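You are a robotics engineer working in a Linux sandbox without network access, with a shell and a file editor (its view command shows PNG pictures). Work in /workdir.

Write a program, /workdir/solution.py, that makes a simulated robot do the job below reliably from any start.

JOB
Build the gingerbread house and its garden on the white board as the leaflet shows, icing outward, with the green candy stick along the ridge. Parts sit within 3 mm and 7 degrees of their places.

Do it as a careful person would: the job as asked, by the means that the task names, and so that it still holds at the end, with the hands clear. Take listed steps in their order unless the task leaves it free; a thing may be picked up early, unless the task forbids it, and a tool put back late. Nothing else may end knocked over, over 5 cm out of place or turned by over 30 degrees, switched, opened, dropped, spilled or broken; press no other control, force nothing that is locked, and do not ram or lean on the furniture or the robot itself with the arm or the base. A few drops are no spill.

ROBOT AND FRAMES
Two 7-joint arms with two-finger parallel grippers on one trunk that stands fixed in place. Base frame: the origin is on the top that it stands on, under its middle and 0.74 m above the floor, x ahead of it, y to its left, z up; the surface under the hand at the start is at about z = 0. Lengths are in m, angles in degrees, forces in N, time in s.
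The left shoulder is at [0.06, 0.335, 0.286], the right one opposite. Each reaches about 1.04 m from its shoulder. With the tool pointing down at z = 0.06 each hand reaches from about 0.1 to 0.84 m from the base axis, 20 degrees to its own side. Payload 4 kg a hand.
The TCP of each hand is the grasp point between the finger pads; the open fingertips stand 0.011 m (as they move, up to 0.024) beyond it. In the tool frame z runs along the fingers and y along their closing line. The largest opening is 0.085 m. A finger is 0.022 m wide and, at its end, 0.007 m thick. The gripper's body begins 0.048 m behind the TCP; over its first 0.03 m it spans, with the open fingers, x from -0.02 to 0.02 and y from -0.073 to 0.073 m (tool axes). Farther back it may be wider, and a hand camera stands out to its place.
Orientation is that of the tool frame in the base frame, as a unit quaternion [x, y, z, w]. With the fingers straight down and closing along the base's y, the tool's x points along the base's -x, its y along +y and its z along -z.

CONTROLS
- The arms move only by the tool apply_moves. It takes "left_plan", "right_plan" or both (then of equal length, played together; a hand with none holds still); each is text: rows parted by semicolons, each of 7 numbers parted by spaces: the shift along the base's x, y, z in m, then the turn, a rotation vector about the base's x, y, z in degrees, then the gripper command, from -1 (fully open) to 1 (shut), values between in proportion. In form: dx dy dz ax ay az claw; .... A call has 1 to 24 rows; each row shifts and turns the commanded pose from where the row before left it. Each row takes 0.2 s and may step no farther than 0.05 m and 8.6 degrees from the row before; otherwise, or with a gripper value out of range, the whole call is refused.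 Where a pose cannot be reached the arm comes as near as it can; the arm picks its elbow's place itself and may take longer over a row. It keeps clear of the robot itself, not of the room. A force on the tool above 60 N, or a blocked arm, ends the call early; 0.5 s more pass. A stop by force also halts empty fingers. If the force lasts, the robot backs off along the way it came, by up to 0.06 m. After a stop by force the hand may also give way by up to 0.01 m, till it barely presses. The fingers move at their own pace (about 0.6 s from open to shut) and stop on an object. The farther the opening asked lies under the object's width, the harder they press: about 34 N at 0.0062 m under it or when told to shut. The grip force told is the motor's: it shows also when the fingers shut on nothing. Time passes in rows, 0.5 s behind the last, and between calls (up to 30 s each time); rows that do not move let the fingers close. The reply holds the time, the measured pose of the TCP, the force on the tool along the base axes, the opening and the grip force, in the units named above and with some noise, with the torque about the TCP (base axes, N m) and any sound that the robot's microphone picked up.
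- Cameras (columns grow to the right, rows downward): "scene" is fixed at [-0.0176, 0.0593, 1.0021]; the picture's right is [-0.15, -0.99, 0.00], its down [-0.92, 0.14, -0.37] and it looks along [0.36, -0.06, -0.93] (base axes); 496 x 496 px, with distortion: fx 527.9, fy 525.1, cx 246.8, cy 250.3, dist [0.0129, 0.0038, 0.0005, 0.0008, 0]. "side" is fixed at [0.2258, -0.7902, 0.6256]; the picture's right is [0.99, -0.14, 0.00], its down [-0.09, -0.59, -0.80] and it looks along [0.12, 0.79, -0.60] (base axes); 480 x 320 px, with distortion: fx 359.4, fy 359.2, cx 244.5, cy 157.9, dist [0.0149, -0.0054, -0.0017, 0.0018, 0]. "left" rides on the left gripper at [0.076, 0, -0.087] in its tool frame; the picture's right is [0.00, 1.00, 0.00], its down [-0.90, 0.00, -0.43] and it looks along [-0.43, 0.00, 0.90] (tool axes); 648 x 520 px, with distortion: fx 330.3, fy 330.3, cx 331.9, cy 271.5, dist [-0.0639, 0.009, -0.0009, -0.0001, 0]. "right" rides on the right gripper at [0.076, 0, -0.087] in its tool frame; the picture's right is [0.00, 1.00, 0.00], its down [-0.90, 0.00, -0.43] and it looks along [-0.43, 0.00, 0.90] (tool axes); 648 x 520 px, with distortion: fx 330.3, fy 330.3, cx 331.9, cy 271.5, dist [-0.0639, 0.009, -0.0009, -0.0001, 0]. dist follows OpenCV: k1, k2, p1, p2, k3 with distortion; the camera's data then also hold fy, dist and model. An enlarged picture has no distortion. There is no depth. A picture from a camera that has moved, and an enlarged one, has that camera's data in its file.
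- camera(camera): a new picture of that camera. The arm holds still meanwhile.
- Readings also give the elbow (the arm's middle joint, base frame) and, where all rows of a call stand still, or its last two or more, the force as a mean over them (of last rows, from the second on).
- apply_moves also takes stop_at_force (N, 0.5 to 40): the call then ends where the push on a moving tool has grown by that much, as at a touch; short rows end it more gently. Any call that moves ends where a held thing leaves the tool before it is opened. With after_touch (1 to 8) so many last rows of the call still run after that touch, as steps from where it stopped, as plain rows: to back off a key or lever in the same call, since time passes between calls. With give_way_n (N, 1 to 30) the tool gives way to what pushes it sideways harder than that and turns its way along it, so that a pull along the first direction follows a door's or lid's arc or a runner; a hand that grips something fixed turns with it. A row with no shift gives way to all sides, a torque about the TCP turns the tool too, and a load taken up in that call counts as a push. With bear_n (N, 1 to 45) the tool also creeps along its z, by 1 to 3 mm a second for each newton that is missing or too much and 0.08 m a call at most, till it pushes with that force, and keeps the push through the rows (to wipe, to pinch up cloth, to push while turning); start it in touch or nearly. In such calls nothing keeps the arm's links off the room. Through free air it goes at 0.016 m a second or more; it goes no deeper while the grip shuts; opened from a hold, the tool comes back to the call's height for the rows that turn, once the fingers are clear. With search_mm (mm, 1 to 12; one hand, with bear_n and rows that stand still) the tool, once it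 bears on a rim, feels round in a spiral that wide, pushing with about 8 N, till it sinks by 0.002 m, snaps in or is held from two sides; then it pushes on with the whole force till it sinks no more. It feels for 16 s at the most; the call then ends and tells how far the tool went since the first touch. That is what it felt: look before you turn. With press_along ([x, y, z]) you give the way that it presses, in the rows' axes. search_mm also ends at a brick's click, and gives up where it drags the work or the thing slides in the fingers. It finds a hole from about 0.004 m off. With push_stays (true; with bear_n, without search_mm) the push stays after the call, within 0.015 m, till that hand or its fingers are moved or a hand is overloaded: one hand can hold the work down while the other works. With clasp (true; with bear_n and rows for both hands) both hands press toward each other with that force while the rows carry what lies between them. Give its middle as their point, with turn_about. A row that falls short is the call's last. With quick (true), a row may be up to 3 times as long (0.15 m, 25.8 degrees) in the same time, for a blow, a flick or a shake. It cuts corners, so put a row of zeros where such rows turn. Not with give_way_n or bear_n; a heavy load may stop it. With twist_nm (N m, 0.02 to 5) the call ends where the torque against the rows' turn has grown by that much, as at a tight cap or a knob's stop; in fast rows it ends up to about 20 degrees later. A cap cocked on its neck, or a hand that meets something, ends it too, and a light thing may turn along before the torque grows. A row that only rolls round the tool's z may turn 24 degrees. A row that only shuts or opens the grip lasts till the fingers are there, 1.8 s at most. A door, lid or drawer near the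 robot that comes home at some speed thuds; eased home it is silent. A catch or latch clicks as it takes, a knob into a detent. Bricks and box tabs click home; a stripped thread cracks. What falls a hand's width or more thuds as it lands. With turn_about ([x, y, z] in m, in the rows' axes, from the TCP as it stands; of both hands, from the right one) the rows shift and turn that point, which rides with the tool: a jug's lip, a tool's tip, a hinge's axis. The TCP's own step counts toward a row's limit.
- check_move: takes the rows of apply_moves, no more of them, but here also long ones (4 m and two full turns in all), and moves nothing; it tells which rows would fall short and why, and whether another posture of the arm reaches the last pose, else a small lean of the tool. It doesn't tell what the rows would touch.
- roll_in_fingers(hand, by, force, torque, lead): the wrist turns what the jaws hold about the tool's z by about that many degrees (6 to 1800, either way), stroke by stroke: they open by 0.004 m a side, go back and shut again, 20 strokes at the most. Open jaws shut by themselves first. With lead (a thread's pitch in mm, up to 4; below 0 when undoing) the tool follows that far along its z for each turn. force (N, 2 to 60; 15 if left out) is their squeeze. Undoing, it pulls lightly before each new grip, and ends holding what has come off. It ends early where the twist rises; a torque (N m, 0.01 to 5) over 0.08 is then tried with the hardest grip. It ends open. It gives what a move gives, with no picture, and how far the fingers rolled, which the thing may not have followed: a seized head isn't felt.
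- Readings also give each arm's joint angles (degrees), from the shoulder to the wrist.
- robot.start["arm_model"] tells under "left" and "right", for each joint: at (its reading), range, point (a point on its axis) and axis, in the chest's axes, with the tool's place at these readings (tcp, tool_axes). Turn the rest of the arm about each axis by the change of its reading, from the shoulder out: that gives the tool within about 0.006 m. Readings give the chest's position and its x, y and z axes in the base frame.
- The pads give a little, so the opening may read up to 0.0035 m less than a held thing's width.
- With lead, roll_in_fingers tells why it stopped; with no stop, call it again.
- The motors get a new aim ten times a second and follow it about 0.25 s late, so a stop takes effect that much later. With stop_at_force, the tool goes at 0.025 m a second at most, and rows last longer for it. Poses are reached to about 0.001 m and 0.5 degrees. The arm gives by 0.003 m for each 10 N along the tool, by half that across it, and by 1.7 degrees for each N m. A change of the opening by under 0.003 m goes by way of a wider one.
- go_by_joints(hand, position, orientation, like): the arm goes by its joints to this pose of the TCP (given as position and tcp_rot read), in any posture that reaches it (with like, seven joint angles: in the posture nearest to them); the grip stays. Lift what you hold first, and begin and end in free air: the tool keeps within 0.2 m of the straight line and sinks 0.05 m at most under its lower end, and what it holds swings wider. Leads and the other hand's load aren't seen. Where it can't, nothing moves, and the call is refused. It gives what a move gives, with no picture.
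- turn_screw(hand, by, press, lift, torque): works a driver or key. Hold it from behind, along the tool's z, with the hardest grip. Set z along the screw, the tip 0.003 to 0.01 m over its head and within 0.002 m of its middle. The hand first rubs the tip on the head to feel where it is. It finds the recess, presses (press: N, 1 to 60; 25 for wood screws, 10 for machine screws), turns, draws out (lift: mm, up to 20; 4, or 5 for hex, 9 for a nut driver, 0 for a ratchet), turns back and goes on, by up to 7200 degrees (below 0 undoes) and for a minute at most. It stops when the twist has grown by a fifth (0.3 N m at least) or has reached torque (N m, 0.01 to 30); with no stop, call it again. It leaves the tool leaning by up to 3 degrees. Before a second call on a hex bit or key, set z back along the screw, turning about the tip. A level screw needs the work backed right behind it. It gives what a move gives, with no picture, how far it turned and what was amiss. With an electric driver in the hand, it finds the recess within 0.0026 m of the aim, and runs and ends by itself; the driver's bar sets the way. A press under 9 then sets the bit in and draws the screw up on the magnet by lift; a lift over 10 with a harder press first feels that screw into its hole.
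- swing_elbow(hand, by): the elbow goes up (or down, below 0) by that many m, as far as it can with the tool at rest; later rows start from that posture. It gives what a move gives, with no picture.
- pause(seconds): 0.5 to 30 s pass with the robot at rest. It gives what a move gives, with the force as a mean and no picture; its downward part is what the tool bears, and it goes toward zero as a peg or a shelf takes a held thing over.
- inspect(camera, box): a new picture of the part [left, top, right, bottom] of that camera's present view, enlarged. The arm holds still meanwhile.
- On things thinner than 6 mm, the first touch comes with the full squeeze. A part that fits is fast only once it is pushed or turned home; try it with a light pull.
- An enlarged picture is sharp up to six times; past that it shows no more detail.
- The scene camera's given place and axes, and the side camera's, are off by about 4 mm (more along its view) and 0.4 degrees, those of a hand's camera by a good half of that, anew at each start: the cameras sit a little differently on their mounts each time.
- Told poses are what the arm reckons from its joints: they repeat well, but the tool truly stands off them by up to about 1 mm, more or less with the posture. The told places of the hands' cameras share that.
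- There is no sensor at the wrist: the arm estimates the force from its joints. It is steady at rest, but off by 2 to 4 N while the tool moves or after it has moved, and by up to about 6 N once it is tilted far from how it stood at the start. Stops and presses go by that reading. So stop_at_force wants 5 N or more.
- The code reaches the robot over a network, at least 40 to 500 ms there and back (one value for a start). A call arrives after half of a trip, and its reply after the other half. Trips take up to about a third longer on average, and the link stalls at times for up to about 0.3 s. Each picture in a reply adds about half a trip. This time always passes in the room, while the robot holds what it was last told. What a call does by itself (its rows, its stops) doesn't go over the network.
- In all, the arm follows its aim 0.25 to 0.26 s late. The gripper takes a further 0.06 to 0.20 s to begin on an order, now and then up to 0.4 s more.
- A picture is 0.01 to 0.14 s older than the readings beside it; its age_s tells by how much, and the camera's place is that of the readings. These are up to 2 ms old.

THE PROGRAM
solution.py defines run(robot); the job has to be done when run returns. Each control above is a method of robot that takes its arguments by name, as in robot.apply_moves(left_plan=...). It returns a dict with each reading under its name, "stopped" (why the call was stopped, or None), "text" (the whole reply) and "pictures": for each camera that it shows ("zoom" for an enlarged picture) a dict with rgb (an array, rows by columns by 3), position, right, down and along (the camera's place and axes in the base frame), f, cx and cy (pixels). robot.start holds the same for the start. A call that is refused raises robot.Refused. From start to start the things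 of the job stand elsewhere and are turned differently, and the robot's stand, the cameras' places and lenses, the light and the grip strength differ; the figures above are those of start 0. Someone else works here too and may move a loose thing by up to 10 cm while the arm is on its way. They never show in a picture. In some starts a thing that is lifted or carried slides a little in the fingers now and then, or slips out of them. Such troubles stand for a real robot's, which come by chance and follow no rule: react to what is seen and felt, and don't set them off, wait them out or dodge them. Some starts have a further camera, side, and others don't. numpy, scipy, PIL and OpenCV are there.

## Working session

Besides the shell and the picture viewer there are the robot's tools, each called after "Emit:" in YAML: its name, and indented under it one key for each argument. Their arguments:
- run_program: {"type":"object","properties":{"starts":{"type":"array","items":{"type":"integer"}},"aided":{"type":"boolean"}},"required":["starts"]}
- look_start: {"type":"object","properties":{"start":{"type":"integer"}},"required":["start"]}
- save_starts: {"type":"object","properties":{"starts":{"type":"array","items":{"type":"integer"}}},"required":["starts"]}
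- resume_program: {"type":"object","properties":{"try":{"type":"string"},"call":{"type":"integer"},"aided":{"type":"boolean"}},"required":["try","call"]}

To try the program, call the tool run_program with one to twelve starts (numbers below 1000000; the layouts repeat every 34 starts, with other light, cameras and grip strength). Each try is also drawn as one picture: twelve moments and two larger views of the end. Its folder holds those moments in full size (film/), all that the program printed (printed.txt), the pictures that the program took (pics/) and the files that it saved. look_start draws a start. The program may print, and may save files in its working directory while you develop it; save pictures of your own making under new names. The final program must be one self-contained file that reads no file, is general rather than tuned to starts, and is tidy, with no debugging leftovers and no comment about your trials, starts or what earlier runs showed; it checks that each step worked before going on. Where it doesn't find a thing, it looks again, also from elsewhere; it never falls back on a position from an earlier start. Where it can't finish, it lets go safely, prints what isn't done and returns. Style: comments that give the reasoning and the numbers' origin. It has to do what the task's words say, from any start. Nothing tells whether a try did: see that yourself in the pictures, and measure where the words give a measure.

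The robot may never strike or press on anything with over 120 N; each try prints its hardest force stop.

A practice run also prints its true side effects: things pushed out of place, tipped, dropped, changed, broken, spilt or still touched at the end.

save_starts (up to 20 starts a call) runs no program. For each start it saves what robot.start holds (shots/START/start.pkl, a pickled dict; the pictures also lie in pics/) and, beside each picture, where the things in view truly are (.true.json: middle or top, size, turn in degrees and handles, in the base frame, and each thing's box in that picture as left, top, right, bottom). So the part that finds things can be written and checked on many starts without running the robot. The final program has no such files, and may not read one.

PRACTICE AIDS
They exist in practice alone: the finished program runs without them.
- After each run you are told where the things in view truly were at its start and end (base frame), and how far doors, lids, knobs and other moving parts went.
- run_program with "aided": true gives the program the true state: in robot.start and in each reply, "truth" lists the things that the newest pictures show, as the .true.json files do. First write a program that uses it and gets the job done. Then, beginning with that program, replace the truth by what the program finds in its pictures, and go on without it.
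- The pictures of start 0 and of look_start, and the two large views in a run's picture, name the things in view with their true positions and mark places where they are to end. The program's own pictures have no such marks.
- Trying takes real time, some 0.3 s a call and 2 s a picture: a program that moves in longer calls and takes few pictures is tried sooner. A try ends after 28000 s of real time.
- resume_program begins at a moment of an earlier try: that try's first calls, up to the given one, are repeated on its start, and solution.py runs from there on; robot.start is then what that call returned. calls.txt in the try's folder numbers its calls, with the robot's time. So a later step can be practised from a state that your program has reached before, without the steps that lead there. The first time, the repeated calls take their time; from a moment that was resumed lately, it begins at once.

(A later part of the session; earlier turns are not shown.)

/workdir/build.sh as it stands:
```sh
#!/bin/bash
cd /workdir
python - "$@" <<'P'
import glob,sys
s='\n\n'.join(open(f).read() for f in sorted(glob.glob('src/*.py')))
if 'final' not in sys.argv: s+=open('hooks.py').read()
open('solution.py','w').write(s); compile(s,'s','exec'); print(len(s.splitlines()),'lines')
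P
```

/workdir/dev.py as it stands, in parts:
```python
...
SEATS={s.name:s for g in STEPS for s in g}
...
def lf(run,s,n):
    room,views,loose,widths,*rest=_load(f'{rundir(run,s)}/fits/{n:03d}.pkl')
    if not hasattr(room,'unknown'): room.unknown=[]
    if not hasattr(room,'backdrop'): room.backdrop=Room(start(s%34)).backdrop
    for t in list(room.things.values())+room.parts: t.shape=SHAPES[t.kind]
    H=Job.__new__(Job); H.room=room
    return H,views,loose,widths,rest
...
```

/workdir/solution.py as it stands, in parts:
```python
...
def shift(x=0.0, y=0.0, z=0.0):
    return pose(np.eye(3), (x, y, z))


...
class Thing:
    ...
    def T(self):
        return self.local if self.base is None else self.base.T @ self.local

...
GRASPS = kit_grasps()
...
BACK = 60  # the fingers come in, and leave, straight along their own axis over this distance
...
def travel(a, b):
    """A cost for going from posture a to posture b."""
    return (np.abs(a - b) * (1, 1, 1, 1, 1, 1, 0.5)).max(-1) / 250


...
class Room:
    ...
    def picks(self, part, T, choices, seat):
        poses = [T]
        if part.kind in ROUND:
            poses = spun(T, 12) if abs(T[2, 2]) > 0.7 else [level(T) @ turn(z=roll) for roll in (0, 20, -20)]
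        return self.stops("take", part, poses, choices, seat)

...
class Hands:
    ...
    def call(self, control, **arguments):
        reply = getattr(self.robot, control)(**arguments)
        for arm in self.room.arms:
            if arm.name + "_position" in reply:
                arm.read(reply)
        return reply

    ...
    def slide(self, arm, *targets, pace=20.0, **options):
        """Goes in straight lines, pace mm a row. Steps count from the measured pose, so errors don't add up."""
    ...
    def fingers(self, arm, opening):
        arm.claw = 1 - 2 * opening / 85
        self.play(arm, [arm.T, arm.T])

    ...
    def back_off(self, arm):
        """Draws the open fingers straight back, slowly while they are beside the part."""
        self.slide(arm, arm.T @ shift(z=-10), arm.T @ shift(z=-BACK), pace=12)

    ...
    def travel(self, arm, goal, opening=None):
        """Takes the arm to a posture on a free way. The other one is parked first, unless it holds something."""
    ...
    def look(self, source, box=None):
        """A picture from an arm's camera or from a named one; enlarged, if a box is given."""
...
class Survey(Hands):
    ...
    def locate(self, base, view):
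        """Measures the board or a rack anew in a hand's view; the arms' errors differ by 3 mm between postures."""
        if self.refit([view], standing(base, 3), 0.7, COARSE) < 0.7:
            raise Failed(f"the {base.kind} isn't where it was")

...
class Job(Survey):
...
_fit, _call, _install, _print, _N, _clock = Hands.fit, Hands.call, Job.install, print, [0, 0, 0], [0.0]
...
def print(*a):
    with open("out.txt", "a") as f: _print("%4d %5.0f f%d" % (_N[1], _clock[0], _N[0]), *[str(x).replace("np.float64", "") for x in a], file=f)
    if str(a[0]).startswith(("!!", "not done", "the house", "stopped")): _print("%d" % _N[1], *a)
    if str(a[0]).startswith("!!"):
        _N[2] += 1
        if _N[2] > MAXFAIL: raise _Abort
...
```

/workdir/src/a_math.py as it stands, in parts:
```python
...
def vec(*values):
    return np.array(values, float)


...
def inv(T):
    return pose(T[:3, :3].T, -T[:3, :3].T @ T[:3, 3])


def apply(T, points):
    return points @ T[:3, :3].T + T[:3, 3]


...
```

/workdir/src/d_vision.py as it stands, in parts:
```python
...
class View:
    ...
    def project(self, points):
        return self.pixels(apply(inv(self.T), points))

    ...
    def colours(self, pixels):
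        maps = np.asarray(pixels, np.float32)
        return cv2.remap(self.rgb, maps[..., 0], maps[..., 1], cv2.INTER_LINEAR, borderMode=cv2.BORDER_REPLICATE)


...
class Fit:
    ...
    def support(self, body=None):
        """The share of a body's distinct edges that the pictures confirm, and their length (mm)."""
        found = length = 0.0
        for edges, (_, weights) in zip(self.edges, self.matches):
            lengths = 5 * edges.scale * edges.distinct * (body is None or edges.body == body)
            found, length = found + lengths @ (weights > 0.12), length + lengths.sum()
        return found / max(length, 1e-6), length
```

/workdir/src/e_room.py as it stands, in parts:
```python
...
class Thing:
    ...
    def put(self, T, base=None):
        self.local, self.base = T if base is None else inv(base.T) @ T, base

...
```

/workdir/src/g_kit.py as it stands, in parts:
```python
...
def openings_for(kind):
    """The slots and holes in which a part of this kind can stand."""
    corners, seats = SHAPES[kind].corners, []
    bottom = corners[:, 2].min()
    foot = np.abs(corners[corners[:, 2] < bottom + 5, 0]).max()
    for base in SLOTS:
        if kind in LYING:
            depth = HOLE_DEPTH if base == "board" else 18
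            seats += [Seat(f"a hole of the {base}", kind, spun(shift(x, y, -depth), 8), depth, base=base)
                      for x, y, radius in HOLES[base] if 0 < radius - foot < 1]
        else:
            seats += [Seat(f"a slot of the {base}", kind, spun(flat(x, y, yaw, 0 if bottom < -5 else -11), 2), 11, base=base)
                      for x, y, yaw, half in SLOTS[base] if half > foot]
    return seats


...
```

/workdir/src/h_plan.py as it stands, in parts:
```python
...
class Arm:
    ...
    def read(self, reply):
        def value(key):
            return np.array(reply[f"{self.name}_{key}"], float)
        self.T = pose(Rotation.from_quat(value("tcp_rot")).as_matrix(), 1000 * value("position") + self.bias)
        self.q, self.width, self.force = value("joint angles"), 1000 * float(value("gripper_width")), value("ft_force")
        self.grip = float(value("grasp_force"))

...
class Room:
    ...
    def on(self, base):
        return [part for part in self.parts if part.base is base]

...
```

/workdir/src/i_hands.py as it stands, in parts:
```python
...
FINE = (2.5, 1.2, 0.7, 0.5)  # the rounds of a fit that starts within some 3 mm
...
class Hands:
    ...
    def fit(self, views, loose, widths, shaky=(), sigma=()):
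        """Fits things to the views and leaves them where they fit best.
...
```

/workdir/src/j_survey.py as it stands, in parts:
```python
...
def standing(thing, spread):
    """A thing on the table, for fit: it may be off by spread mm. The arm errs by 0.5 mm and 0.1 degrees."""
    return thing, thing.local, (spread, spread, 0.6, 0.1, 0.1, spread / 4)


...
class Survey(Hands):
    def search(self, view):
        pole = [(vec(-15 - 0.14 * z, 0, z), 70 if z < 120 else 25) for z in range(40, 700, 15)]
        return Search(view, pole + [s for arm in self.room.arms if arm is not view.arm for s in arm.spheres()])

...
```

```bash
cd /workdir; cat mont.py; for s in 102 108 111 112 113 115 116; do echo == $s; awk '/plan door [0-9]/{p=1} p&&/plan tabbed/{exit} p' runs/030_start$s/out.txt | grep  "held\|measured\| in \|grip\|plan\|!!" | cut -c16-130 | sed 's/  */ /g; s/a slot of the//g; s/\[(.*)\]//' | tr '\n' '|'; echo; done; grep "f74\|f78 \|f77 " runs/030_start109/out.txt; grep "f49\|f62" runs/030_start114/out.txt
```

```text
import sys,cv2,numpy as np
def mont(files,cols,out,scale=1):
    ims=[cv2.imread(f) if isinstance(f,str) else f for f in files]
    ims=[cv2.resize(i,None,fx=scale,fy=scale,interpolation=cv2.INTER_AREA if scale<1 else cv2.INTER_CUBIC) for i in ims]
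    h=max(i.shape[0] for i in ims);w=max(i.shape[1] for i in ims)
    rows=(len(ims)+cols-1)//cols
    M=np.zeros((rows*h,cols*w,3),np.uint8)
    for k,i in enumerate(ims):
        M[k//cols*h:k//cols*h+i.shape[0],k%cols*w:k%cols*w+i.shape[1]]=i
    cv2.imwrite(out,M)
if __name__=='__main__':
    mont(sys.argv[4:],int(sys.argv[2]),sys.argv[1],float(sys.argv[3]))
== 102
plan door 2.5  32 [ 0. 0.26 -0.97] [ 0. -6. 7.]| grip 32 30.6 31.4 1.6| grip 32 30.4 31.1 3.3| held 0.0 0 0.0 0.0 False| in 0.8 [-0.5 0.2 -0.8 -0.1 0.1 -0. ]| held 0.0 0 0.0 0.0 False|
== 108
plan door 4.0 [('leave', 'right', ' large rack'), ('take', 'right', ' large rack'), ('lea| grip 6.6 6.2 6.7 0.9| grip 6.6 6.2 6.7 2.5| held 1.0 106 0.9 0.6 False| in -1.2 [-0.4 -0.6 1.2 -0. -0.2 0.1]| held 0.73 84 0.5 0.1 False|plan door 1.7  32 [ 0. 0.26 -0.97] [ 0. -6. 7.]| grip 32 30.6 31.6 1.5| grip 32 30.4 31.6 1.8| grip 32 30.2 31.6 2.2| grip 32 30.0 31.6 1.9| grip 32 29.8 30.8 7.3| held 1.0 43 0.7 1.6 False| in -0.2 [-0.4 -0.5 0.2 0.2 0.1 0.2]| held 1.0 25 0.9 2.2 False|
== 111
plan door 4.5  32 [ 0. 0.26 -0.97] [ 0. -6. 7.]| grip 32 30.6 31.7 2.0| grip 32 30.4 31.7 1.6| grip 32 30.2 31.2 1.3| grip 32 30.0 31.2 2.1| grip 32 29.8 31.2 1.7| grip 32 29.6 31.2 2.7| held 1.0 35 1.4 4.6 False| in 7.3 [-0.5 0.1 -7.4 0. -0.2 0. ]|!! door: it didn't go in| measured [ 0.4 -0.3 0.4 -0.3 0.4 2.7]|plan door 5.2 [('leave', 'left', ' board'), ('take', 'right', ' board'), ('leave', 'right| held 1.0 122 2.3 2.0 False| in -0.5 [-0.1 -0.6 0.5 -0. 0.2 0.2]| held 0.97 78 0.5 6.5 False|plan door 1.7  32 [ 0. 0.5 -0.87] [ 0. -5. 10.]| grip 32 30.6 30.1 20.6| held 0.94 39 0.3 3.2 False| in -1.4 [-0. 0.3 1.4 -0.1 -0. -0.2]| held 1.0 18 1.5 2.6 False|
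== 112
plan door 2.5  32 [ 0. 0.26 -0.97] [ 0. -6. 7.]| grip 32 30.6 31.3 2.0| grip 32 30.4 31.3 3.1| held 1.0 31 1.8 2.6 True|!! door: it has slid in the fingers| measured [-0.3 -0.4 -1. -2.5 -0.1 2.1]|plan door 3.6 [('leave', 'left', ' small rack'), ('take', 'left', ' small rack'), ('leave| held 1.0 116 2.1 2.8 True|!! door: it has slid in the fingers| measured [ 0.2 0.8 0.6 1.6 0.5 -4.5]|plan door 1.2  31.3 [ 0.02 0.26 -0.97] [ 0. -6. 6.]| held 1.0 33 2.0 4.4 True|!! door: it has slid in the fingers| measured [ 0.2 -0.2 -0.2 2.3 0.5 2. ]|plan door 2.0  31.3 [-0.02 0.27 -0.96] [-0. -6. 6.]| held 0.95 33 2.1 2.3 True|!! door: it has slid in the fingers| measured [-0.2 -0. 0. 0.2 -0.2 0.4]|plan door 2.2  31.3 [-0.03 0.27 -0.96] [-0. -6. 6.]| held 1.0 31 1.9 2.4 False| in -0.3 [-0.2 -0.2 0.3 0.1 0.1 -0.2]| held 0.9 22 1.5 1.1 False|
== 113
plan door 5.5 [('leave', 'left', ' large rack'), ('take', 'left', ' large rack'), ('leave| grip 6.6 6.2 6.8 1.4| grip 6.6 6.2 6.8 2.0| grip 6.6 6.2 6.8 1.4| grip 6.6 6.2 6.8 2.2| grip 6.6 6.2 6.8 1.3| grip 6.6 6.2 6.8 2.2| held 1.0 64 1.0 0.6 False| in -0.5 [ 0.2 0.2 0.5 0.2 -0.1 0.3]| held 0.76 70 0.5 0.1 False|plan door 3.0  32 [ 0. 0.26 -0.97] [ 0. -6. 7.]| grip 32 30.6 31.6 1.7| grip 32 30.4 31.6 1.9| grip 32 30.2 30.8 7.6| held 1.0 30 0.9 7.1 True|!! door: it has slid in the fingers| measured [ 1.2 -0.4 6.1 1.6 -0.2 0.4]|plan door 1.4  30.8 [-0.03 0.26 -0.97] [-0. -7. 13.]| held 1.0 39 1.0 0.6 False| in 0.5 [-0.1 0.2 -0.5 0.2 -0. -0.2]| held 0.85 42 2.6 7.0 False|
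== 115
plan door 5.9 [('leave', 'right', ' large rack'), ('take', 'left', ' large rack'), ('leav| grip 6.6 6.2 6.8 2.3| held 0.95 106 0.7 0.2 False| in 0.3 [ 0.2 -0.2 -0.3 0.2 0.1 0.2]| held 0.81 91 2.2 0.5 False|plan door 2.2  32 [ 0. 0.26 -0.97] [ 0. -6. 7.]| grip 32 30.6 31.2 2.6| held 0.0 0 0.0 0.0 False| in -0.4 [-0.3 0.3 0.4 0. -0.1 -0.1]| held 0.0 0 0.0 0.0 False|
== 116
plan door 4.1 [('leave', 'left', ' small rack'), ('take', 'left', ' small rack'), ('leave| grip 6.6 6.2 6.7 3.2| held 0.97 87 1.0 1.1 False| in 0.1 [ 0.1 0.1 -0.1 -0.1 0.3 0.3]| held 0.77 88 0.1 0.0 False|plan door 1.7  32 [ 0. 0.26 -0.97] [ 0. -6. 7.]| grip 32 30.6 31.5 1.5| grip 32 30.4 31.2 2.4| held 1.0 38 2.4 4.0 True|!! door: it has slid in the fingers| measured [-0.1 0. -0.6 1.7 -0.6 -2.1]|plan door 3.4 [('leave', 'left', ' small rack'), ('take', 'left', ' small rack'), ('leave| held 1.0 117 2.2 2.3 False| in 0.3 [-0.9 -0.5 -0.3 0.2 0.1 0.1]| held 0.97 75 0.3 3.9 False|plan door 1.6  32 [ 0. 0.26 -0.97] [ 0. -6. 7.]| grip 32 30.6 31.2 3.2| held 1.0 25 2.4 4.8 True|!! door: it has slid in the fingers| measured [ 1. 0.3 -1.5 -0.7 -1.6 -3.6]|plan door 3.3 [('leave', 'left', ' small rack'), ('take', 'left', ' small rack'), ('leave| held 1.0 116 1.9 3.0 True|!! door: it has slid in the fingers| measured [-0.7 -0.7 0.4 -0.8 1.4 6.2]|plan door 2.9 [('leave', 'left', ' small rack'), ('take', 'left', ' small rack'), ('leave| held 1.0 119 2.3 2.5 True|!! door: it has slid in the fingers| measured [-0.1 0. 0.1 0.3 0. 0.1]|plan door 2.9 [('leave', 'left', ' small rack'), ('take', 'left', ' small rack'), ('leave| held 1.0 117 2.2 2.3 False| in 0.5 [-0.5 0.3 -0.5 0.3 -0.4 0.2]| held 0.95 80 0.6 3.4 False|plan door 1.6  32 [ 0. 0.26 -0.97] [ 0. -6. 7.]| grip 32 30.6 30.7 0.1| grip 32 30.4 30.7 0.1| grip 32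 30.2 30.5 1.4| grip 32 30.0 30.7 0.5| grip 32 29.8 30.5 1.9| grip 32 29.6 30.5 2.6| held 1.0 36 1.4 2.9 False| in 0.0 [ 0.2 0.7 -0. 0.3 0.4 -0. ]| held 0.89 20 0.7 1.9 False|
 194   372 f74   refit board 0.85 1022 [ 1.3  1.2 -0.1  0.1 -0.   0.1]
 202   381 f77   refit board 0.81 988 [-0.3  0.8  0.1  0.1  0.   0.1]
 202   381 f78   refit door 0.37 24 [-0.2  0.   0.  -0.5 -0.  -0. ]
 161   318 f49   refit board 0.94 989 [-1.9  3.5 -1.4  0.4  0.2  0.4]
 197   370 f62   refit board 0.92 988 [-0.2 -0.   0.   0.1 -0.1 -0. ]
```

```bash
cd /workdir; python - <<'E'
import cv2,numpy as np
ims=[cv2.imread(f'runs/030_start{s}/fits/{n:03d}.jpg') for s,n in ((109,75),(109,76),(114,50),(114,63))]
ims=[i[250:700,260:740] for i in ims]
cv2.imwrite('v1.png',np.vstack([np.hstack(ims[:2]),np.hstack(ims[2:])]))
E
```

```text
(no output)
```

View /workdir/v1.png

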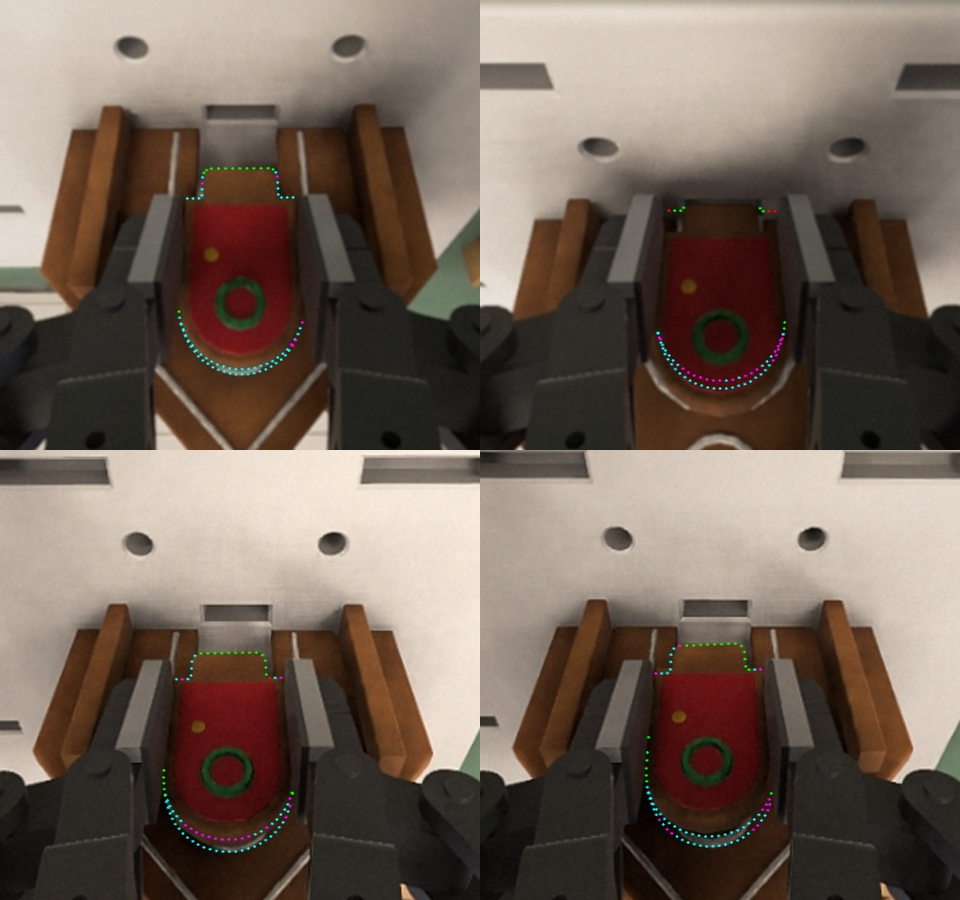

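```bash
cd /workdir; export OMP_NUM_THREADS=1; ./build.sh; cat >> solution.py <<'E'

def _exp(self):
    room = self.room; rng = np.random.default_rng(int(abs(room.things["board"].T[0, 3]) * 100))
    for part in [p for p in room.parts if p.kind in ("door", "fence")]:
        W = 32 if part.kind == "door" else 56
        stops = sorted(room.picks(part, part.T, [g for g in GRASPS[part.kind] if g.width > 20], part.seat), key=lambda s: s.cost + s.grasp.cost)
        if not stops: continue
        stop = stops[0]; arm = stop.arm
        self.travel(arm, stop.before, W + 11); view = self.look(arm); self.locate(part.base, view)
        target = part.T @ stop.grasp.T
        self.slide(arm, target @ shift(z=8 - BACK), target @ shift(z=-6), pace=5, stop_at_force=10); self.slide(arm, target, pace=3, stop_at_force=10)
        line, w0 = [], W
        for k in range(22):
            off, under, opening = rng.choice([0, 0, 0, 1, -1, 2, -2]), rng.choice([1.4, 2.0, 2.6]), rng.choice([5, 11, 20])
            self.fingers(arm, w0 + opening); self.slide(arm, target @ shift(y=off), pace=3)
            t = _clock[0]; self.fingers(arm, w0 - under); t = _clock[0] - t
            a = (arm.width, arm.grip); self.call("pause", seconds=0.6)
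            print("EXP", part.kind, off, under, opening, "%.1f %.1f %.1f %.1f %.1f %.1f" % (w0, t, a[0], a[1], arm.width, arm.grip))
            if a[1] > 9 or arm.grip < 0.4: w0 = min(w0, min(a[0], arm.width) + (1.2 if a[1] > 9 else 0.3))
        self.fingers(arm, W + 11); self.back_off(arm)
Job.build = _exp
E
```

```text
2253 lines
```

Emit:
run_program:
  starts: [102,110,111,114]

```text
start 102: the program ran to its end; ended at 445 s after 326 calls; force stops 0; side effects: gh fence0 broken; gh door broken; picture: runs/031_start102/film.png
truly, at the start (base frame, m): slotted house board middle [0.398, 0.039, 0.01], turned 89.0 degrees; gingerbread side wall middle [0.268, 0.268, 0.047], turned -89.0 degrees; gingerbread door gable middle [0.36, 0.269, 0.064], turned -89.0 degrees; gingerbread roof middle [0.452, 0.27, 0.056], turned -89.0 degrees; gingerbread fence middle [0.244, -0.178, 0.034], turned -99.0 degrees; candy cane middle [0.263, -0.257, 0.044], turned -9.0 degrees; gingerbread side wall middle [0.314, 0.268, 0.047], turned -89.0 degrees; gingerbread window gable middle [0.406, 0.27, 0.064], turned -89.0 degrees; gingerbread roof middle [0.498, 0.271, 0.056], turned -89.0 degrees; gingerbread fence middle [0.289, -0.185, 0.034], turned -99.0 degrees; candy cane middle [0.322, -0.266, 0.044], turned -9.0 degrees; gingerbread door piece middle [0.198, -0.171, 0.04], turned -99.0 degrees; tabbed tree half middle [0.335, -0.192, 0.048], turned -99.0 degrees; pointed tree half middle [0.38, -0.199, 0.051], turned -99.0 degrees; lollipop middle [0.347, -0.374, 0.008], turned -66.0 degrees; candy stick middle [0.369, -0.274, 0.069], turned -9.0 degrees
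truly, at the end (base frame, m): slotted house board middle [0.398, 0.039, 0.01], turned 89.0 degrees; gingerbread side wall middle [0.268, 0.268, 0.047], turned -89.0 degrees; gingerbread door gable middle [0.36, 0.269, 0.064], turned -89.0 degrees; gingerbread roof middle [0.452, 0.27, 0.056], turned -89.0 degrees; gingerbread fence middle [0.245, -0.177, 0.034], turned -99.0 degrees; candy cane middle [0.263, -0.258, 0.044], turned -8.0 degrees; gingerbread side wall middle [0.314, 0.268, 0.047], turned -89.0 degrees; gingerbread window gable middle [0.406, 0.27, 0.064], turned -89.0 degrees; gingerbread roof middle [0.498, 0.271, 0.056], turned -89.0 degrees; gingerbread fence middle [0.289, -0.185, 0.034], turned -99.0 degrees; candy cane middle [0.322, -0.267, 0.044], turned -8.0 degrees; gingerbread door piece middle [0.199, -0.172, 0.039], turned -99.0 degrees; tabbed tree half middle [0.335, -0.193, 0.048], turned -99.0 degrees; pointed tree half middle [0.38, -0.2, 0.051], turned -99.0 degrees; lollipop middle [0.347, -0.374, 0.008], turned -66.0 degrees; candy stick middle [0.369, -0.274, 0.069], turned -9.0 degrees
326 not done: left wall, right wall, window gable, door gable, door, tabbed tree half, pointed tree half, left roof, right roof, candy stick, left fence, right fence, left cane, right cane, lollipop

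start 110: the program ran to its end; ended at 402 s after 332 calls; force stops 0; side effects: gh door broken; picture: runs/031_start110/film.png
truly, at the start (base frame, m): slotted house board middle [0.335, -0.043, 0.01], turned -11.0 degrees; gingerbread side wall middle [0.152, 0.221, 0.047], turned -81.0 degrees; gingerbread door gable middle [0.243, 0.236, 0.064], turned -81.0 degrees; gingerbread roof middle [0.334, 0.251, 0.056], turned -81.0 degrees; gingerbread fence middle [0.322, -0.301, 0.034], turned -73.0 degrees; candy cane middle [0.374, -0.363, 0.044], turned 17.0 degrees; gingerbread side wall middle [0.198, 0.228, 0.047], turned -81.0 degrees; gingerbread window gable middle [0.288, 0.243, 0.064], turned -81.0 degrees; gingerbread roof middle [0.379, 0.258, 0.056], turned -81.0 degrees; gingerbread fence middle [0.366, -0.287, 0.034], turned -73.0 degrees; candy cane middle [0.431, -0.346, 0.044], turned 17.0 degrees; gingerbread door piece middle [0.278, -0.314, 0.04], turned -73.0 degrees; tabbed tree half middle [0.41, -0.274, 0.048], turned -73.0 degrees; pointed tree half middle [0.454, -0.26, 0.051], turned -73.0 degrees; lollipop middle [0.044, -0.168, 0.008], turned -73.0 degrees; candy stick middle [0.477, -0.332, 0.069], turned 17.0 degrees
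truly, at the end (base frame, m): slotted house board middle [0.335, -0.043, 0.01], turned -11.0 degrees; gingerbread side wall middle [0.152, 0.221, 0.047], turned -81.0 degrees; gingerbread door gable middle [0.243, 0.236, 0.064], turned -81.0 degrees; gingerbread roof middle [0.334, 0.251, 0.056], turned -81.0 degrees; gingerbread fence middle [0.322, -0.301, 0.034], turned -73.0 degrees; candy cane middle [0.373, -0.363, 0.044], turned 18.0 degrees; gingerbread side wall middle [0.198, 0.228, 0.047], turned -81.0 degrees; gingerbread window gable middle [0.288, 0.243, 0.064], turned -81.0 degrees; gingerbread roof middle [0.379, 0.258, 0.056], turned -81.0 degrees; gingerbread fence middle [0.366, -0.287, 0.034], turned -73.0 degrees; candy cane middle [0.431, -0.345, 0.044], turned 17.0 degrees; gingerbread door piece middle [0.277, -0.314, 0.04], turned -73.0 degrees; tabbed tree half middle [0.409, -0.274, 0.048], turned -73.0 degrees; pointed tree half middle [0.454, -0.26, 0.051], turned -73.0 degrees; lollipop middle [0.044, -0.168, 0.008], turned -73.0 degrees; candy stick middle [0.476, -0.331, 0.069], turned 17.0 degrees
332 not done: left wall, right wall, window gable, door gable, door, tabbed tree half, pointed tree half, left roof, right roof, candy stick, left fence, right fence, left cane, right cane, lollipop

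start 111: the program ran to its end; ended at 423 s after 326 calls; force stops 0; side effects: none; picture: runs/031_start111/film.png
truly, at the start (base frame, m): slotted house board middle [0.357, 0.096, 0.01], turned -94.0 degrees; gingerbread side wall middle [0.187, 0.393, 0.047], turned -82.0 degrees; gingerbread door gable middle [0.278, 0.407, 0.064], turned -82.0 degrees; gingerbread roof middle [0.369, 0.42, 0.056], turned -82.0 degrees; gingerbread fence middle [0.181, -0.161, 0.034], turned -87.0 degrees; candy cane middle [0.216, -0.235, 0.044], turned 3.0 degrees; gingerbread side wall middle [0.233, 0.4, 0.047], turned -82.0 degrees; gingerbread window gable middle [0.324, 0.414, 0.064], turned -82.0 degrees; gingerbread roof middle [0.415, 0.427, 0.056], turned -82.0 degrees; gingerbread fence middle [0.227, -0.159, 0.034], turned -87.0 degrees; candy cane middle [0.275, -0.232, 0.044], turned 3.0 degrees; gingerbread door piece middle [0.135, -0.163, 0.04], turned -87.0 degrees; tabbed tree half middle [0.273, -0.157, 0.048], turned -87.0 degrees; pointed tree half middle [0.319, -0.155, 0.051], turned -87.0 degrees; lollipop middle [0.136, 0.015, 0.008], turned 6.0 degrees; candy stick middle [0.323, -0.23, 0.069], turned 3.0 degrees
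truly, at the end (base frame, m): slotted house board middle [0.357, 0.096, 0.01], turned -94.0 degrees; gingerbread side wall middle [0.187, 0.393, 0.047], turned -82.0 degrees; gingerbread door gable middle [0.278, 0.407, 0.064], turned -82.0 degrees; gingerbread roof middle [0.369, 0.42, 0.056], turned -82.0 degrees; gingerbread fence middle [0.182, -0.158, 0.034], turned -88.0 degrees; candy cane middle [0.215, -0.232, 0.044], turned 3.0 degrees; gingerbread side wall middle [0.233, 0.4, 0.047], turned -82.0 degrees; gingerbread window gable middle [0.324, 0.414, 0.064], turned -82.0 degrees; gingerbread roof middle [0.415, 0.427, 0.056], turned -82.0 degrees; gingerbread fence middle [0.227, -0.158, 0.034], turned -88.0 degrees; candy cane middle [0.275, -0.23, 0.044], turned 2.0 degrees; gingerbread door piece middle [0.135, -0.16, 0.04], turned -88.0 degrees; tabbed tree half middle [0.273, -0.155, 0.048], turned -88.0 degrees; pointed tree half middle [0.319, -0.154, 0.051], turned -88.0 degrees; lollipop middle [0.136, 0.015, 0.008], turned 6.0 degrees; candy stick middle [0.323, -0.228, 0.069], turned 2.0 degrees
326 not done: left wall, right wall, window gable, door gable, door, tabbed tree half, pointed tree half, left roof, right roof, candy stick, left fence, right fence, left cane, right cane, lollipop

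start 114: the program ran to its end; ended at 405 s after 324 calls; force stops 0; side effects: none; picture: runs/031_start114/film.png
truly, at the start (base frame, m): slotted house board middle [0.336, 0.004, 0.01], turned -12.0 degrees; gingerbread side wall middle [0.193, 0.346, 0.047], turned -118.0 degrees; gingerbread door gable middle [0.274, 0.302, 0.064], turned -118.0 degrees; gingerbread roof middle [0.355, 0.259, 0.056], turned -118.0 degrees; gingerbread fence middle [0.272, -0.208, 0.034], turned -88.0 degrees; candy cane middle [0.307, -0.281, 0.044], turned 3.0 degrees; gingerbread side wall middle [0.233, 0.324, 0.047], turned -118.0 degrees; gingerbread window gable middle [0.314, 0.281, 0.064], turned -118.0 degrees; gingerbread roof middle [0.395, 0.237, 0.056], turned -118.0 degrees; gingerbread fence middle [0.318, -0.206, 0.034], turned -88.0 degrees; candy cane middle [0.367, -0.279, 0.044], turned 3.0 degrees; gingerbread door piece middle [0.226, -0.21, 0.04], turned -88.0 degrees; tabbed tree half middle [0.364, -0.204, 0.048], turned -88.0 degrees; pointed tree half middle [0.41, -0.202, 0.051], turned -88.0 degrees; lollipop middle [0.084, 0.106, 0.008], turned -121.0 degrees; candy stick middle [0.414, -0.276, 0.069], turned 2.0 degrees
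truly, at the end (base frame, m): slotted house board middle [0.336, 0.004, 0.01], turned -12.0 degrees; gingerbread side wall middle [0.193, 0.346, 0.047], turned -118.0 degrees; gingerbread door gable middle [0.274, 0.302, 0.064], turned -118.0 degrees; gingerbread roof middle [0.355, 0.259, 0.056], turned -118.0 degrees; gingerbread fence middle [0.272, -0.206, 0.034], turned -88.0 degrees; candy cane middle [0.307, -0.28, 0.044], turned 3.0 degrees; gingerbread side wall middle [0.233, 0.324, 0.047], turned -118.0 degrees; gingerbread window gable middle [0.314, 0.281, 0.064], turned -118.0 degrees; gingerbread roof middle [0.395, 0.237, 0.056], turned -118.0 degrees; gingerbread fence middle [0.319, -0.205, 0.034], turned -87.0 degrees; candy cane middle [0.366, -0.278, 0.044], turned 3.0 degrees; gingerbread door piece middle [0.226, -0.209, 0.04], turned -88.0 degrees; tabbed tree half middle [0.364, -0.203, 0.048], turned -88.0 degrees; pointed tree half middle [0.41, -0.201, 0.051], turned -88.0 degrees; lollipop middle [0.084, 0.106, 0.008], turned -121.0 degrees; candy stick middle [0.414, -0.276, 0.069], turned 2.0 degrees
324 not done: left wall, right wall, window gable, door gable, door, tabbed tree half, pointed tree half, left roof, right roof, candy stick, left fence, right fence, left cane, right cane, lollipop
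```

```bash
cd /workdir; python - <<'E'
import glob,numpy as np
R=[]
for f in sorted(glob.glob('runs/031_*/out.txt')):
    for l in open(f):
        if 'EXP' in l:
            w=l.split(); R.append((f[14:17],w[4],*map(float,w[5:])))
print(len(R))
for r in R:
    if r[8]>9 or r[10]>9 or r[7]>r[5]+1: print(r[0],r[1][0],'off %g under %g open %g w0 %g t %g | %g %g > %g %g'%r[2:])
A=np.array([r[2:] for r in R]); hard=(A[:,6]>9)|(A[:,8]>9); door=np.array([r[1]=='door' for r in R])
for j,n in ((0,'off'),(1,'under'),(2,'open')):
    print(n,[(v,int(hard[A[:,j]==v].sum()),int((A[:,j]==v).sum())) for v in np.unique(A[:,j])])
for k in (door,~door):
  for u in (1.4,2,2.6):
    m=k&(A[:,1]==u)&~hard&(A[:,3]%8==0); print(u,np.sort(A[m,8]))
E
```

```text
264
102 d off 1 under 2 open 5 w0 32 t 1.1 | 30 28.6 > 35.2 0.1
102 f off 2 under 2.6 open 11 w0 56 t 1.7 | 49.6 24.2 > 53.3 0
102 f off -2 under 1.4 open 5 w0 50.8 t 1.1 | 50.3 13.6 > 50 3.2
102 f off 0 under 2.6 open 20 w0 50.8 t 1.6 | 54.4 0.1 > 49.2 1.7
110 f off 0 under 2.6 open 20 w0 54.4 t 3.3 | 51.3 27.3 > 52.9 1.9
110 f off 0 under 2 open 5 w0 52.5 t 1 | 51.3 12 > 53.1 0
111 f off 2 under 1.4 open 20 w0 56 t 1.6 | 63.7 2.5 > 55.2 0.9
111 f off 0 under 2 open 11 w0 56 t 1 | 53.6 13.4 > 55.2 1.2
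111 f off 0 under 2.6 open 5 w0 56 t 1.6 | 52.5 19.7 > 54.7 3.1
114 f off -1 under 2 open 11 w0 56 t 1 | 52.9 18 > 55.1 1.6
off [(np.float64(-2.0), 1, 47), (np.float64(-1.0), 1, 41), (np.float64(0.0), 4, 112), (np.float64(1.0), 1, 37), (np.float64(2.0), 1, 27)]
under [(np.float64(1.4), 1, 80), (np.float64(2.0), 4, 78), (np.float64(2.6), 3, 106)]
open [(np.float64(5.0), 4, 79), (np.float64(11.0), 3, 83), (np.float64(20.0), 1, 102)]
1.4 [0.1 1.2 1.2 1.4 1.4 1.6 1.9 1.9 2.  2.1 2.3 2.4 2.5 2.6 2.7 2.7 2.7]
2 [1.6 1.8 2.  2.1 2.4 2.5 2.7 2.7 2.8 2.8 2.9]
2.6 [2.4 3.1 3.1 3.3 3.5 3.5 3.5 3.5 3.6 3.6 3.6 3.7 3.7 3.9 4.  4.1 4.4 4.5
 5.  5.  5.1]
1.4 [0.  0.1 0.4 0.6 0.7 0.7 0.9 1.  1.  1.  1.1 1.1 1.1 1.3 1.3 1.3 1.3 1.3
 1.3 1.4 1.5 1.6 1.7 1.7 2.1 2.3 2.4 2.8 4.3]
2 [0.5 0.7 0.8 1.4 1.4 1.4 1.5 1.8 1.9 1.9 1.9 2.  2.1 2.2 2.2 2.3 2.4 2.4
 2.5 2.5 2.5 2.6 2.6 2.9 3.2 3.3]
2.6 [0.9 1.9 2.  2.1 2.1 2.2 2.2 2.3 2.3 2.3 2.3 2.4 2.4 2.5 2.7 2.7 2.8 2.9
 3.1 3.2 3.4 3.5 3.6 3.9 4.  4.7 5.3 6.1 7.8]
```

```bash
cd /workdir; for s in 102 110 114; do grep "EXP door" runs/031_start$s/out.txt | awk '{printf "%s:%.1f>%s/%s ", $6,$9-$7,$13,$14}'; echo; done; grep "EXP fence" runs/031_start110/out.txt | awk '{printf "%s:%.1f>%s/%s ", $6,$9-$7,$13,$14}'; grep -h "sound" runs/031*/log.txt | sort | uniq -c
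```

```text
-2:29.4>30.7/5.1 1:29.4>30.7/4.4 -2:30.6>31.1/2.7 1:30.6>31.4/1.6 1:30.0>35.2/0.1 0:29.2>29.6/1.0 0:29.2>29.6/0.3 1:28.5>28.9/1.5 -2:28.5>29.2/0.8 -2:27.3>28.5/4.5 0:27.9>28.9/2.3 2:27.9>28.9/3.4 0:27.3>28.5/3.5 0:27.9>28.1/1.1 -2:27.9>28.5/0.2 -1:26.2>27.8/4.0 -2:26.2>27.8/4.3 0:26.2>27.8/4.2 1:26.8>27.8/2.1 -2:26.2>27.4/1.4 0:26.2>26.6/2.3 -2:27.4>27.8/0.2 
-2:30.6>31.3/0.1 -2:29.0>29.7/1.7 0:29.0>29.7/2.8 0:29.6>29.9/1.0 -1:30.2>29.9/0.6 0:29.6>29.9/0.7 0:29.0>29.7/1.9 -1:30.2>30.8/0.0 0:29.7>29.9/0.1 2:28.2>29.2/5.5 -1:28.8>29.7/2.8 0:27.6>29.2/4.4 2:27.6>28.8/6.7 0:28.2>28.3/1.4 0:28.8>28.8/0.9 0:27.6>28.3/1.9 0:27.6>28.3/2.8 -2:27.6>28.3/1.3 0:27.6>28.3/2.0 0:27.6>28.3/2.2 -2:28.2>28.8/0.8 1:27.6>28.3/2.1 
-2:30.0>31.3/2.8 0:30.0>31.3/2.4 -1:30.0>31.3/2.7 1:29.4>31.3/3.7 0:30.6>31.6/1.2 0:30.6>31.6/2.3 -2:30.6>31.3/1.4 2:30.0>31.3/2.0 0:30.6>31.3/2.0 0:29.4>31.3/3.6 1:29.4>31.3/3.3 -2:29.4>31.3/2.4 0:30.6>31.3/1.9 1:30.0>31.6/1.8 2:29.4>31.3/3.5 2:30.6>31.3/2.1 1:30.6>31.3/2.7 1:30.0>31.3/1.6 -1:29.4>31.3/3.6 1:29.4>31.3/3.5 1:29.4>31.3/4.0 -1:30.6>31.6/1.2 
0:54.6>55.7/0.7 -1:54.0>54.7/0.7 1:54.0>54.5/1.9 0:54.0>54.7/1.4 -2:53.4>53.6/5.3 1:53.4>54.1/2.3 1:53.4>54.1/0.9 1:54.6>55.2/0.6 -2:53.4>54.1/2.8 2:54.6>54.7/1.0 -1:54.6>55.2/0.1 -1:53.5>54.5/0.8 -2:54.1>54.5/0.4 -1:53.5>54.1/1.5 2:52.9>52.9/4.2 0:53.5>54.1/1.1 2:54.1>54.1/0.8 1:53.5>54.5/0.8 -1:52.9>52.9/5.3 -2:53.5>53.6/0.6 0:52.9>53.6/1.9 0:52.9>54.1/1.0 0:54.6>55.2/1.3 -2:54.6>54.5/4.3 0:54.0>54.5/2.2 -1:54.6>54.7/1.1 0:53.4>54.1/1.9 0:54.0>54.5/0.8 -1:53.4>54.1/2.0 -1:54.0>54.5/1.4 0:53.4>54.1/2.1 -1:54.6>55.2/0.0 -2:52.9>52.9/4.6 -1:52.9>52.9/4.1 -2:54.1>54.7/0.6 -1:54.1>54.7/0.0 -2:53.6>54.1/0.2 0:53.0>53.6/2.4 0:51.8>53.1/4.0 0:51.8>52.9/1.9 0:50.5>53.1/0.0 0:50.5>51.5/4.4 -2:49.9>51.3/3.9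 0:50.5>51.3/4.9 
```

```bash
cd /workdir; export OMP_NUM_THREADS=1; cat > t42.py <<'E'
from dev import *
out=[]
for s,n in ((109,75),(114,50)):
    H,views,loose,w,rest=lf(30,s,n); v=views[0]; part=loose[0][0]; B=H.room.things['board']
    H.fit(views,loose,w)
    xs,zs=np.meshgrid(np.arange(-20,20,.1),np.arange(50,-14,-.1)); P=np.stack([xs,np.full_like(xs,-3.3),zs],-1)
    im=v.colours(v.project(apply(part.T,P)))[:,:,::-1].astype(np.uint8).copy()
    for k in range(-20,21,5): cv2.line(im,((k+20)*10,0),((k+20)*10,8),(255,255,255))
    for k in range(-10,51,5): cv2.line(im,(0,(50-k)*10),(8,(50-k)*10),(255,255,255)); cv2.putText(im,str(k),(10,(50-k)*10+4),0,.35,(255,255,255))
    out.append(im); print(v.colours(v.project(apply(part.T,np.array([[(5,-3.3,10),(0,-3.3,-5)]])))))
    xs,ys=np.meshgrid(np.arange(-45,-5,.1),np.arange(-10,-74,-.1)); P=np.stack([xs,ys,np.full_like(xs,-1.2)],-1)
    im=v.colours(v.project(apply(B.T,P)))[:,:,::-1].astype(np.uint8).copy()
    cv2.rectangle(im,(int((-25-11.6+45)*10),int((30-3.8-10)*10)),(int((-25+11.6+45)*10),int((30+3.8-10)*10)),(0,255,0),1)
    out.append(im)
cv2.imwrite('v1.png',np.hstack([i[:640,:400] for i in out]))
E
python t42.py
```

```text
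[[[105.15  20.66  22.  ]
  [ 97.88  59.98  30.67]]]
[[[104.25  22.19  23.09]
  [ 92.8   56.86  30.37]]]
```

View /workdir/v1.png

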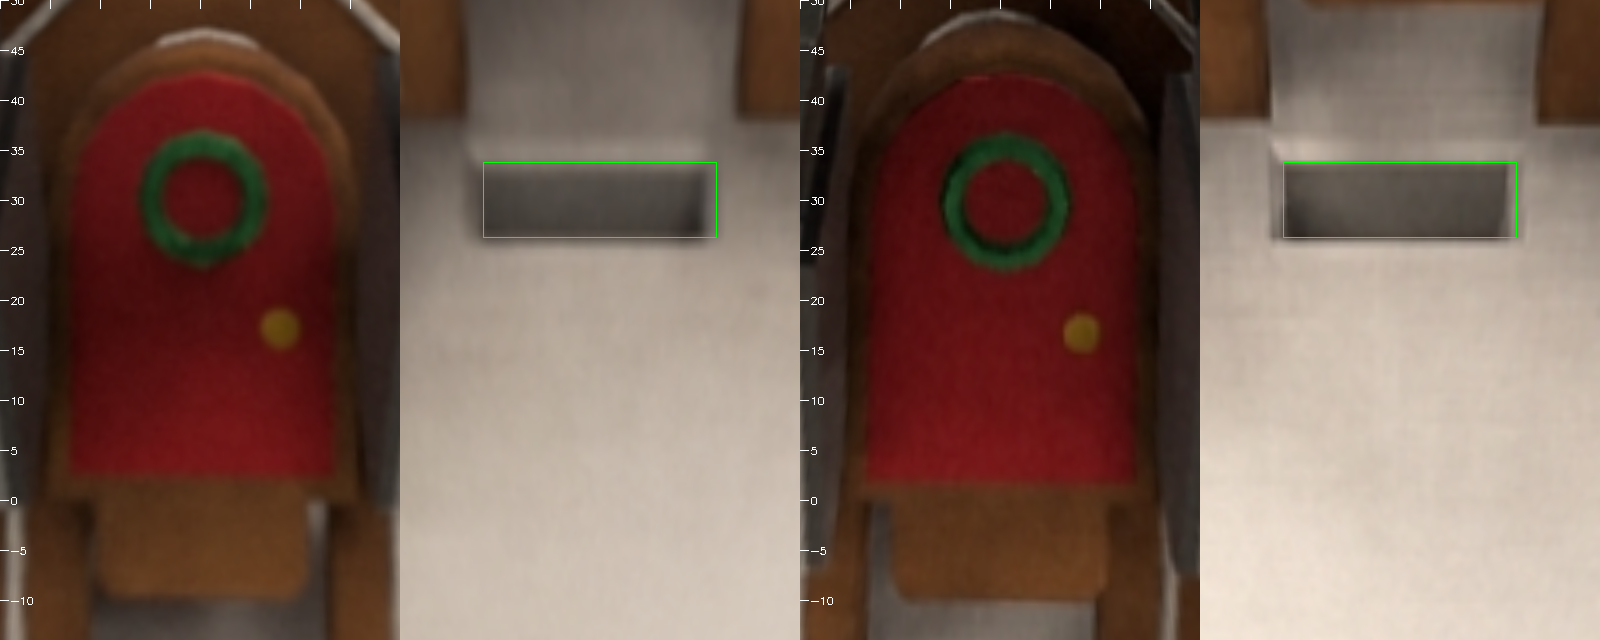

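```bash
cd /workdir; export OMP_NUM_THREADS=1; cat > t43.py <<'E'
from dev import *
import re
def local(fit,B,c,r):
    e=fit.edges[0]; m,w=fit.matches[0]
    k=(e.body==0)&(np.linalg.norm(e.points[:,:2]-c,axis=1)<r)&(w>0.1)
    if k.sum()<6: return None
    v=e.view; P=apply(B.T,e.points[k]); J=np.array([((v.project(P+0.1*B.T[:3,j])-v.project(P))*e.normals[k]).sum(1)/0.1*e.scale[k] for j in (0,1)]).T
    return np.linalg.solve(J.T@J+0.3*np.eye(2),J.T@m[k]).round(1)
for s in (102,108,109,110,111,112,113,114,115,116):
    L=open(f'runs/030_start{s}/out.txt').read().splitlines(); name=None; seen=set()
    for i,l in enumerate(L):
        m=re.search(r' plan ([a-z ]+) \d',l)
        if m: name=m[1]
        if 'refit board' in l and 'held' in L[i+1] and name in ('door','left fence','left cane','lollipop') and name not in seen:
            seen.add(name); n=int(l.split()[2][1:]); H,views,loose,w,rest=lf(30,s,n); B=loose[0][0]; seat=SEATS[name]; c=seat.poses[0][:2,3]; r=20
            f=H.fit(views,loose,w); T1=B.T.copy(); r1=local(f,B,c,r); s1=f.support(0)
            for p in H.room.on(B): p.put(p.T)
            f=H.fit(views,[standing(B,3)],FINE); r2=local(f,B,c,r)
            print(s,name,'with',r1,np.round(s1,2),'without',r2,np.round(f.support(0),2),'moves',(apply(inv(T1)@B.T,vec(*c,0))-vec(*c,0)).round(1))
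E
python t43.py
```

```text
102 door with None [  0.98 528.66] without None [  0.98 543.43] moves [-0.2 -0.2 -0.3]
102 left fence with [-1.  -0.7] [  0.99 320.47] without [-0.9  0. ] [  1.   328.63] moves [ 0.3 -0.8 -0.6]
102 left cane with None [  1.   394.07] without None [  1.   394.39] moves [ 0.2 -0.3 -0.1]
102 lollipop with None [  0.99 303.8 ] without None [  0.97 327.06] moves [-0.   0.3 -0. ]
108 door with [-0.2  0.1] [  0.99 981.87] without [0.1 0.4] [  0.98 981.39] moves [-0.3 -0.1 -0.2]
108 left fence with [-0.8 -0.3] [  1.   328.42] without [-0.7  0. ] [  1.   323.76] moves [ 0.2 -0.4 -0.5]
108 left cane with None [  1. 334.] without None [  1.   334.06] moves [-0.  -0.2 -0.4]
108 lollipop with [ 0.5 -0.6] [  0.95 480.11] without [ 0.4 -0.5] [  0.94 458.97] moves [-0.2 -0.6 -0.6]
109 door with [-0.8 -0.5] [   0.85 1022.25] without [-0.3 -0.3] [   0.88 1023.35] moves [-0.5  0.1 -0.2]
110 door with [-0.4 -0.1] [  0.99 977.82] without [-0.2  0.2] [  0.99 977.99] moves [-0.2 -0.2 -0.2]
111 door with [0.  0.1] [  0.98 981.66] without [0.1 0.2] [  0.99 982.36] moves [-0.1  0.  -0.1]
111 left fence with [-0.6 -0.7] [  0.96 336.33] without [-0.5  0. ] [  0.96 339.72] moves [ 0.2 -0.8 -0.5]
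111 left cane with None [  0.98 535.8 ] without None [  0.96 536.94] moves [ 0.2  0.2 -0.3]
111 lollipop with None [  0.82 498.37] without None [  1.   495.42] moves [-0.1 -0.8 -1.1]
112 door with [0.  0.1] [  0.99 970.51] without [0.1 0.3] [  0.98 973.09] moves [-0.1 -0.1 -0.1]
112 left fence with [ 0.1 -0.4] [  1.   341.09] without [ 0.1 -0.2] [  1.   334.82] moves [-0.1 -0.4 -0.5]
112 left cane with None [  1.   479.47] without None [  0.99 483.46] moves [ 0.  -0.  -0.3]
113 door with [0. 0.] [   0.97 1000.05] without [0.1 0.5] [  0.99 999.48] moves [-0.1 -0.4 -0. ]
114 door with [-0.5 -0.2] [  0.94 989.28] without [-0.   0.1] [  0.98 990.67] moves [-0.5 -0.1 -0.3]
115 door with None [  0.98 529.84] without None [  0.99 530.07] moves [ 0.   0.3 -0.1]
115 left fence with [ 0.  -0.2] [  1.   487.59] without [-0.  -0.1] [  1.   488.58] moves [ 0.2 -0.1 -0. ]
115 left cane with None [  0.99 492.56] without None [  0.99 496.73] moves [ 0.3 -0.1 -0.5]
115 lollipop with None [  1.  176.4] without None [  1.   175.93] moves [ 0.5 -0.6 -0.1]
116 door with [0.2 0.2] [  0.98 972.78] without [0.  0.2] [  0.99 973.09] moves [ 0.2 -0.  -0. ]
```

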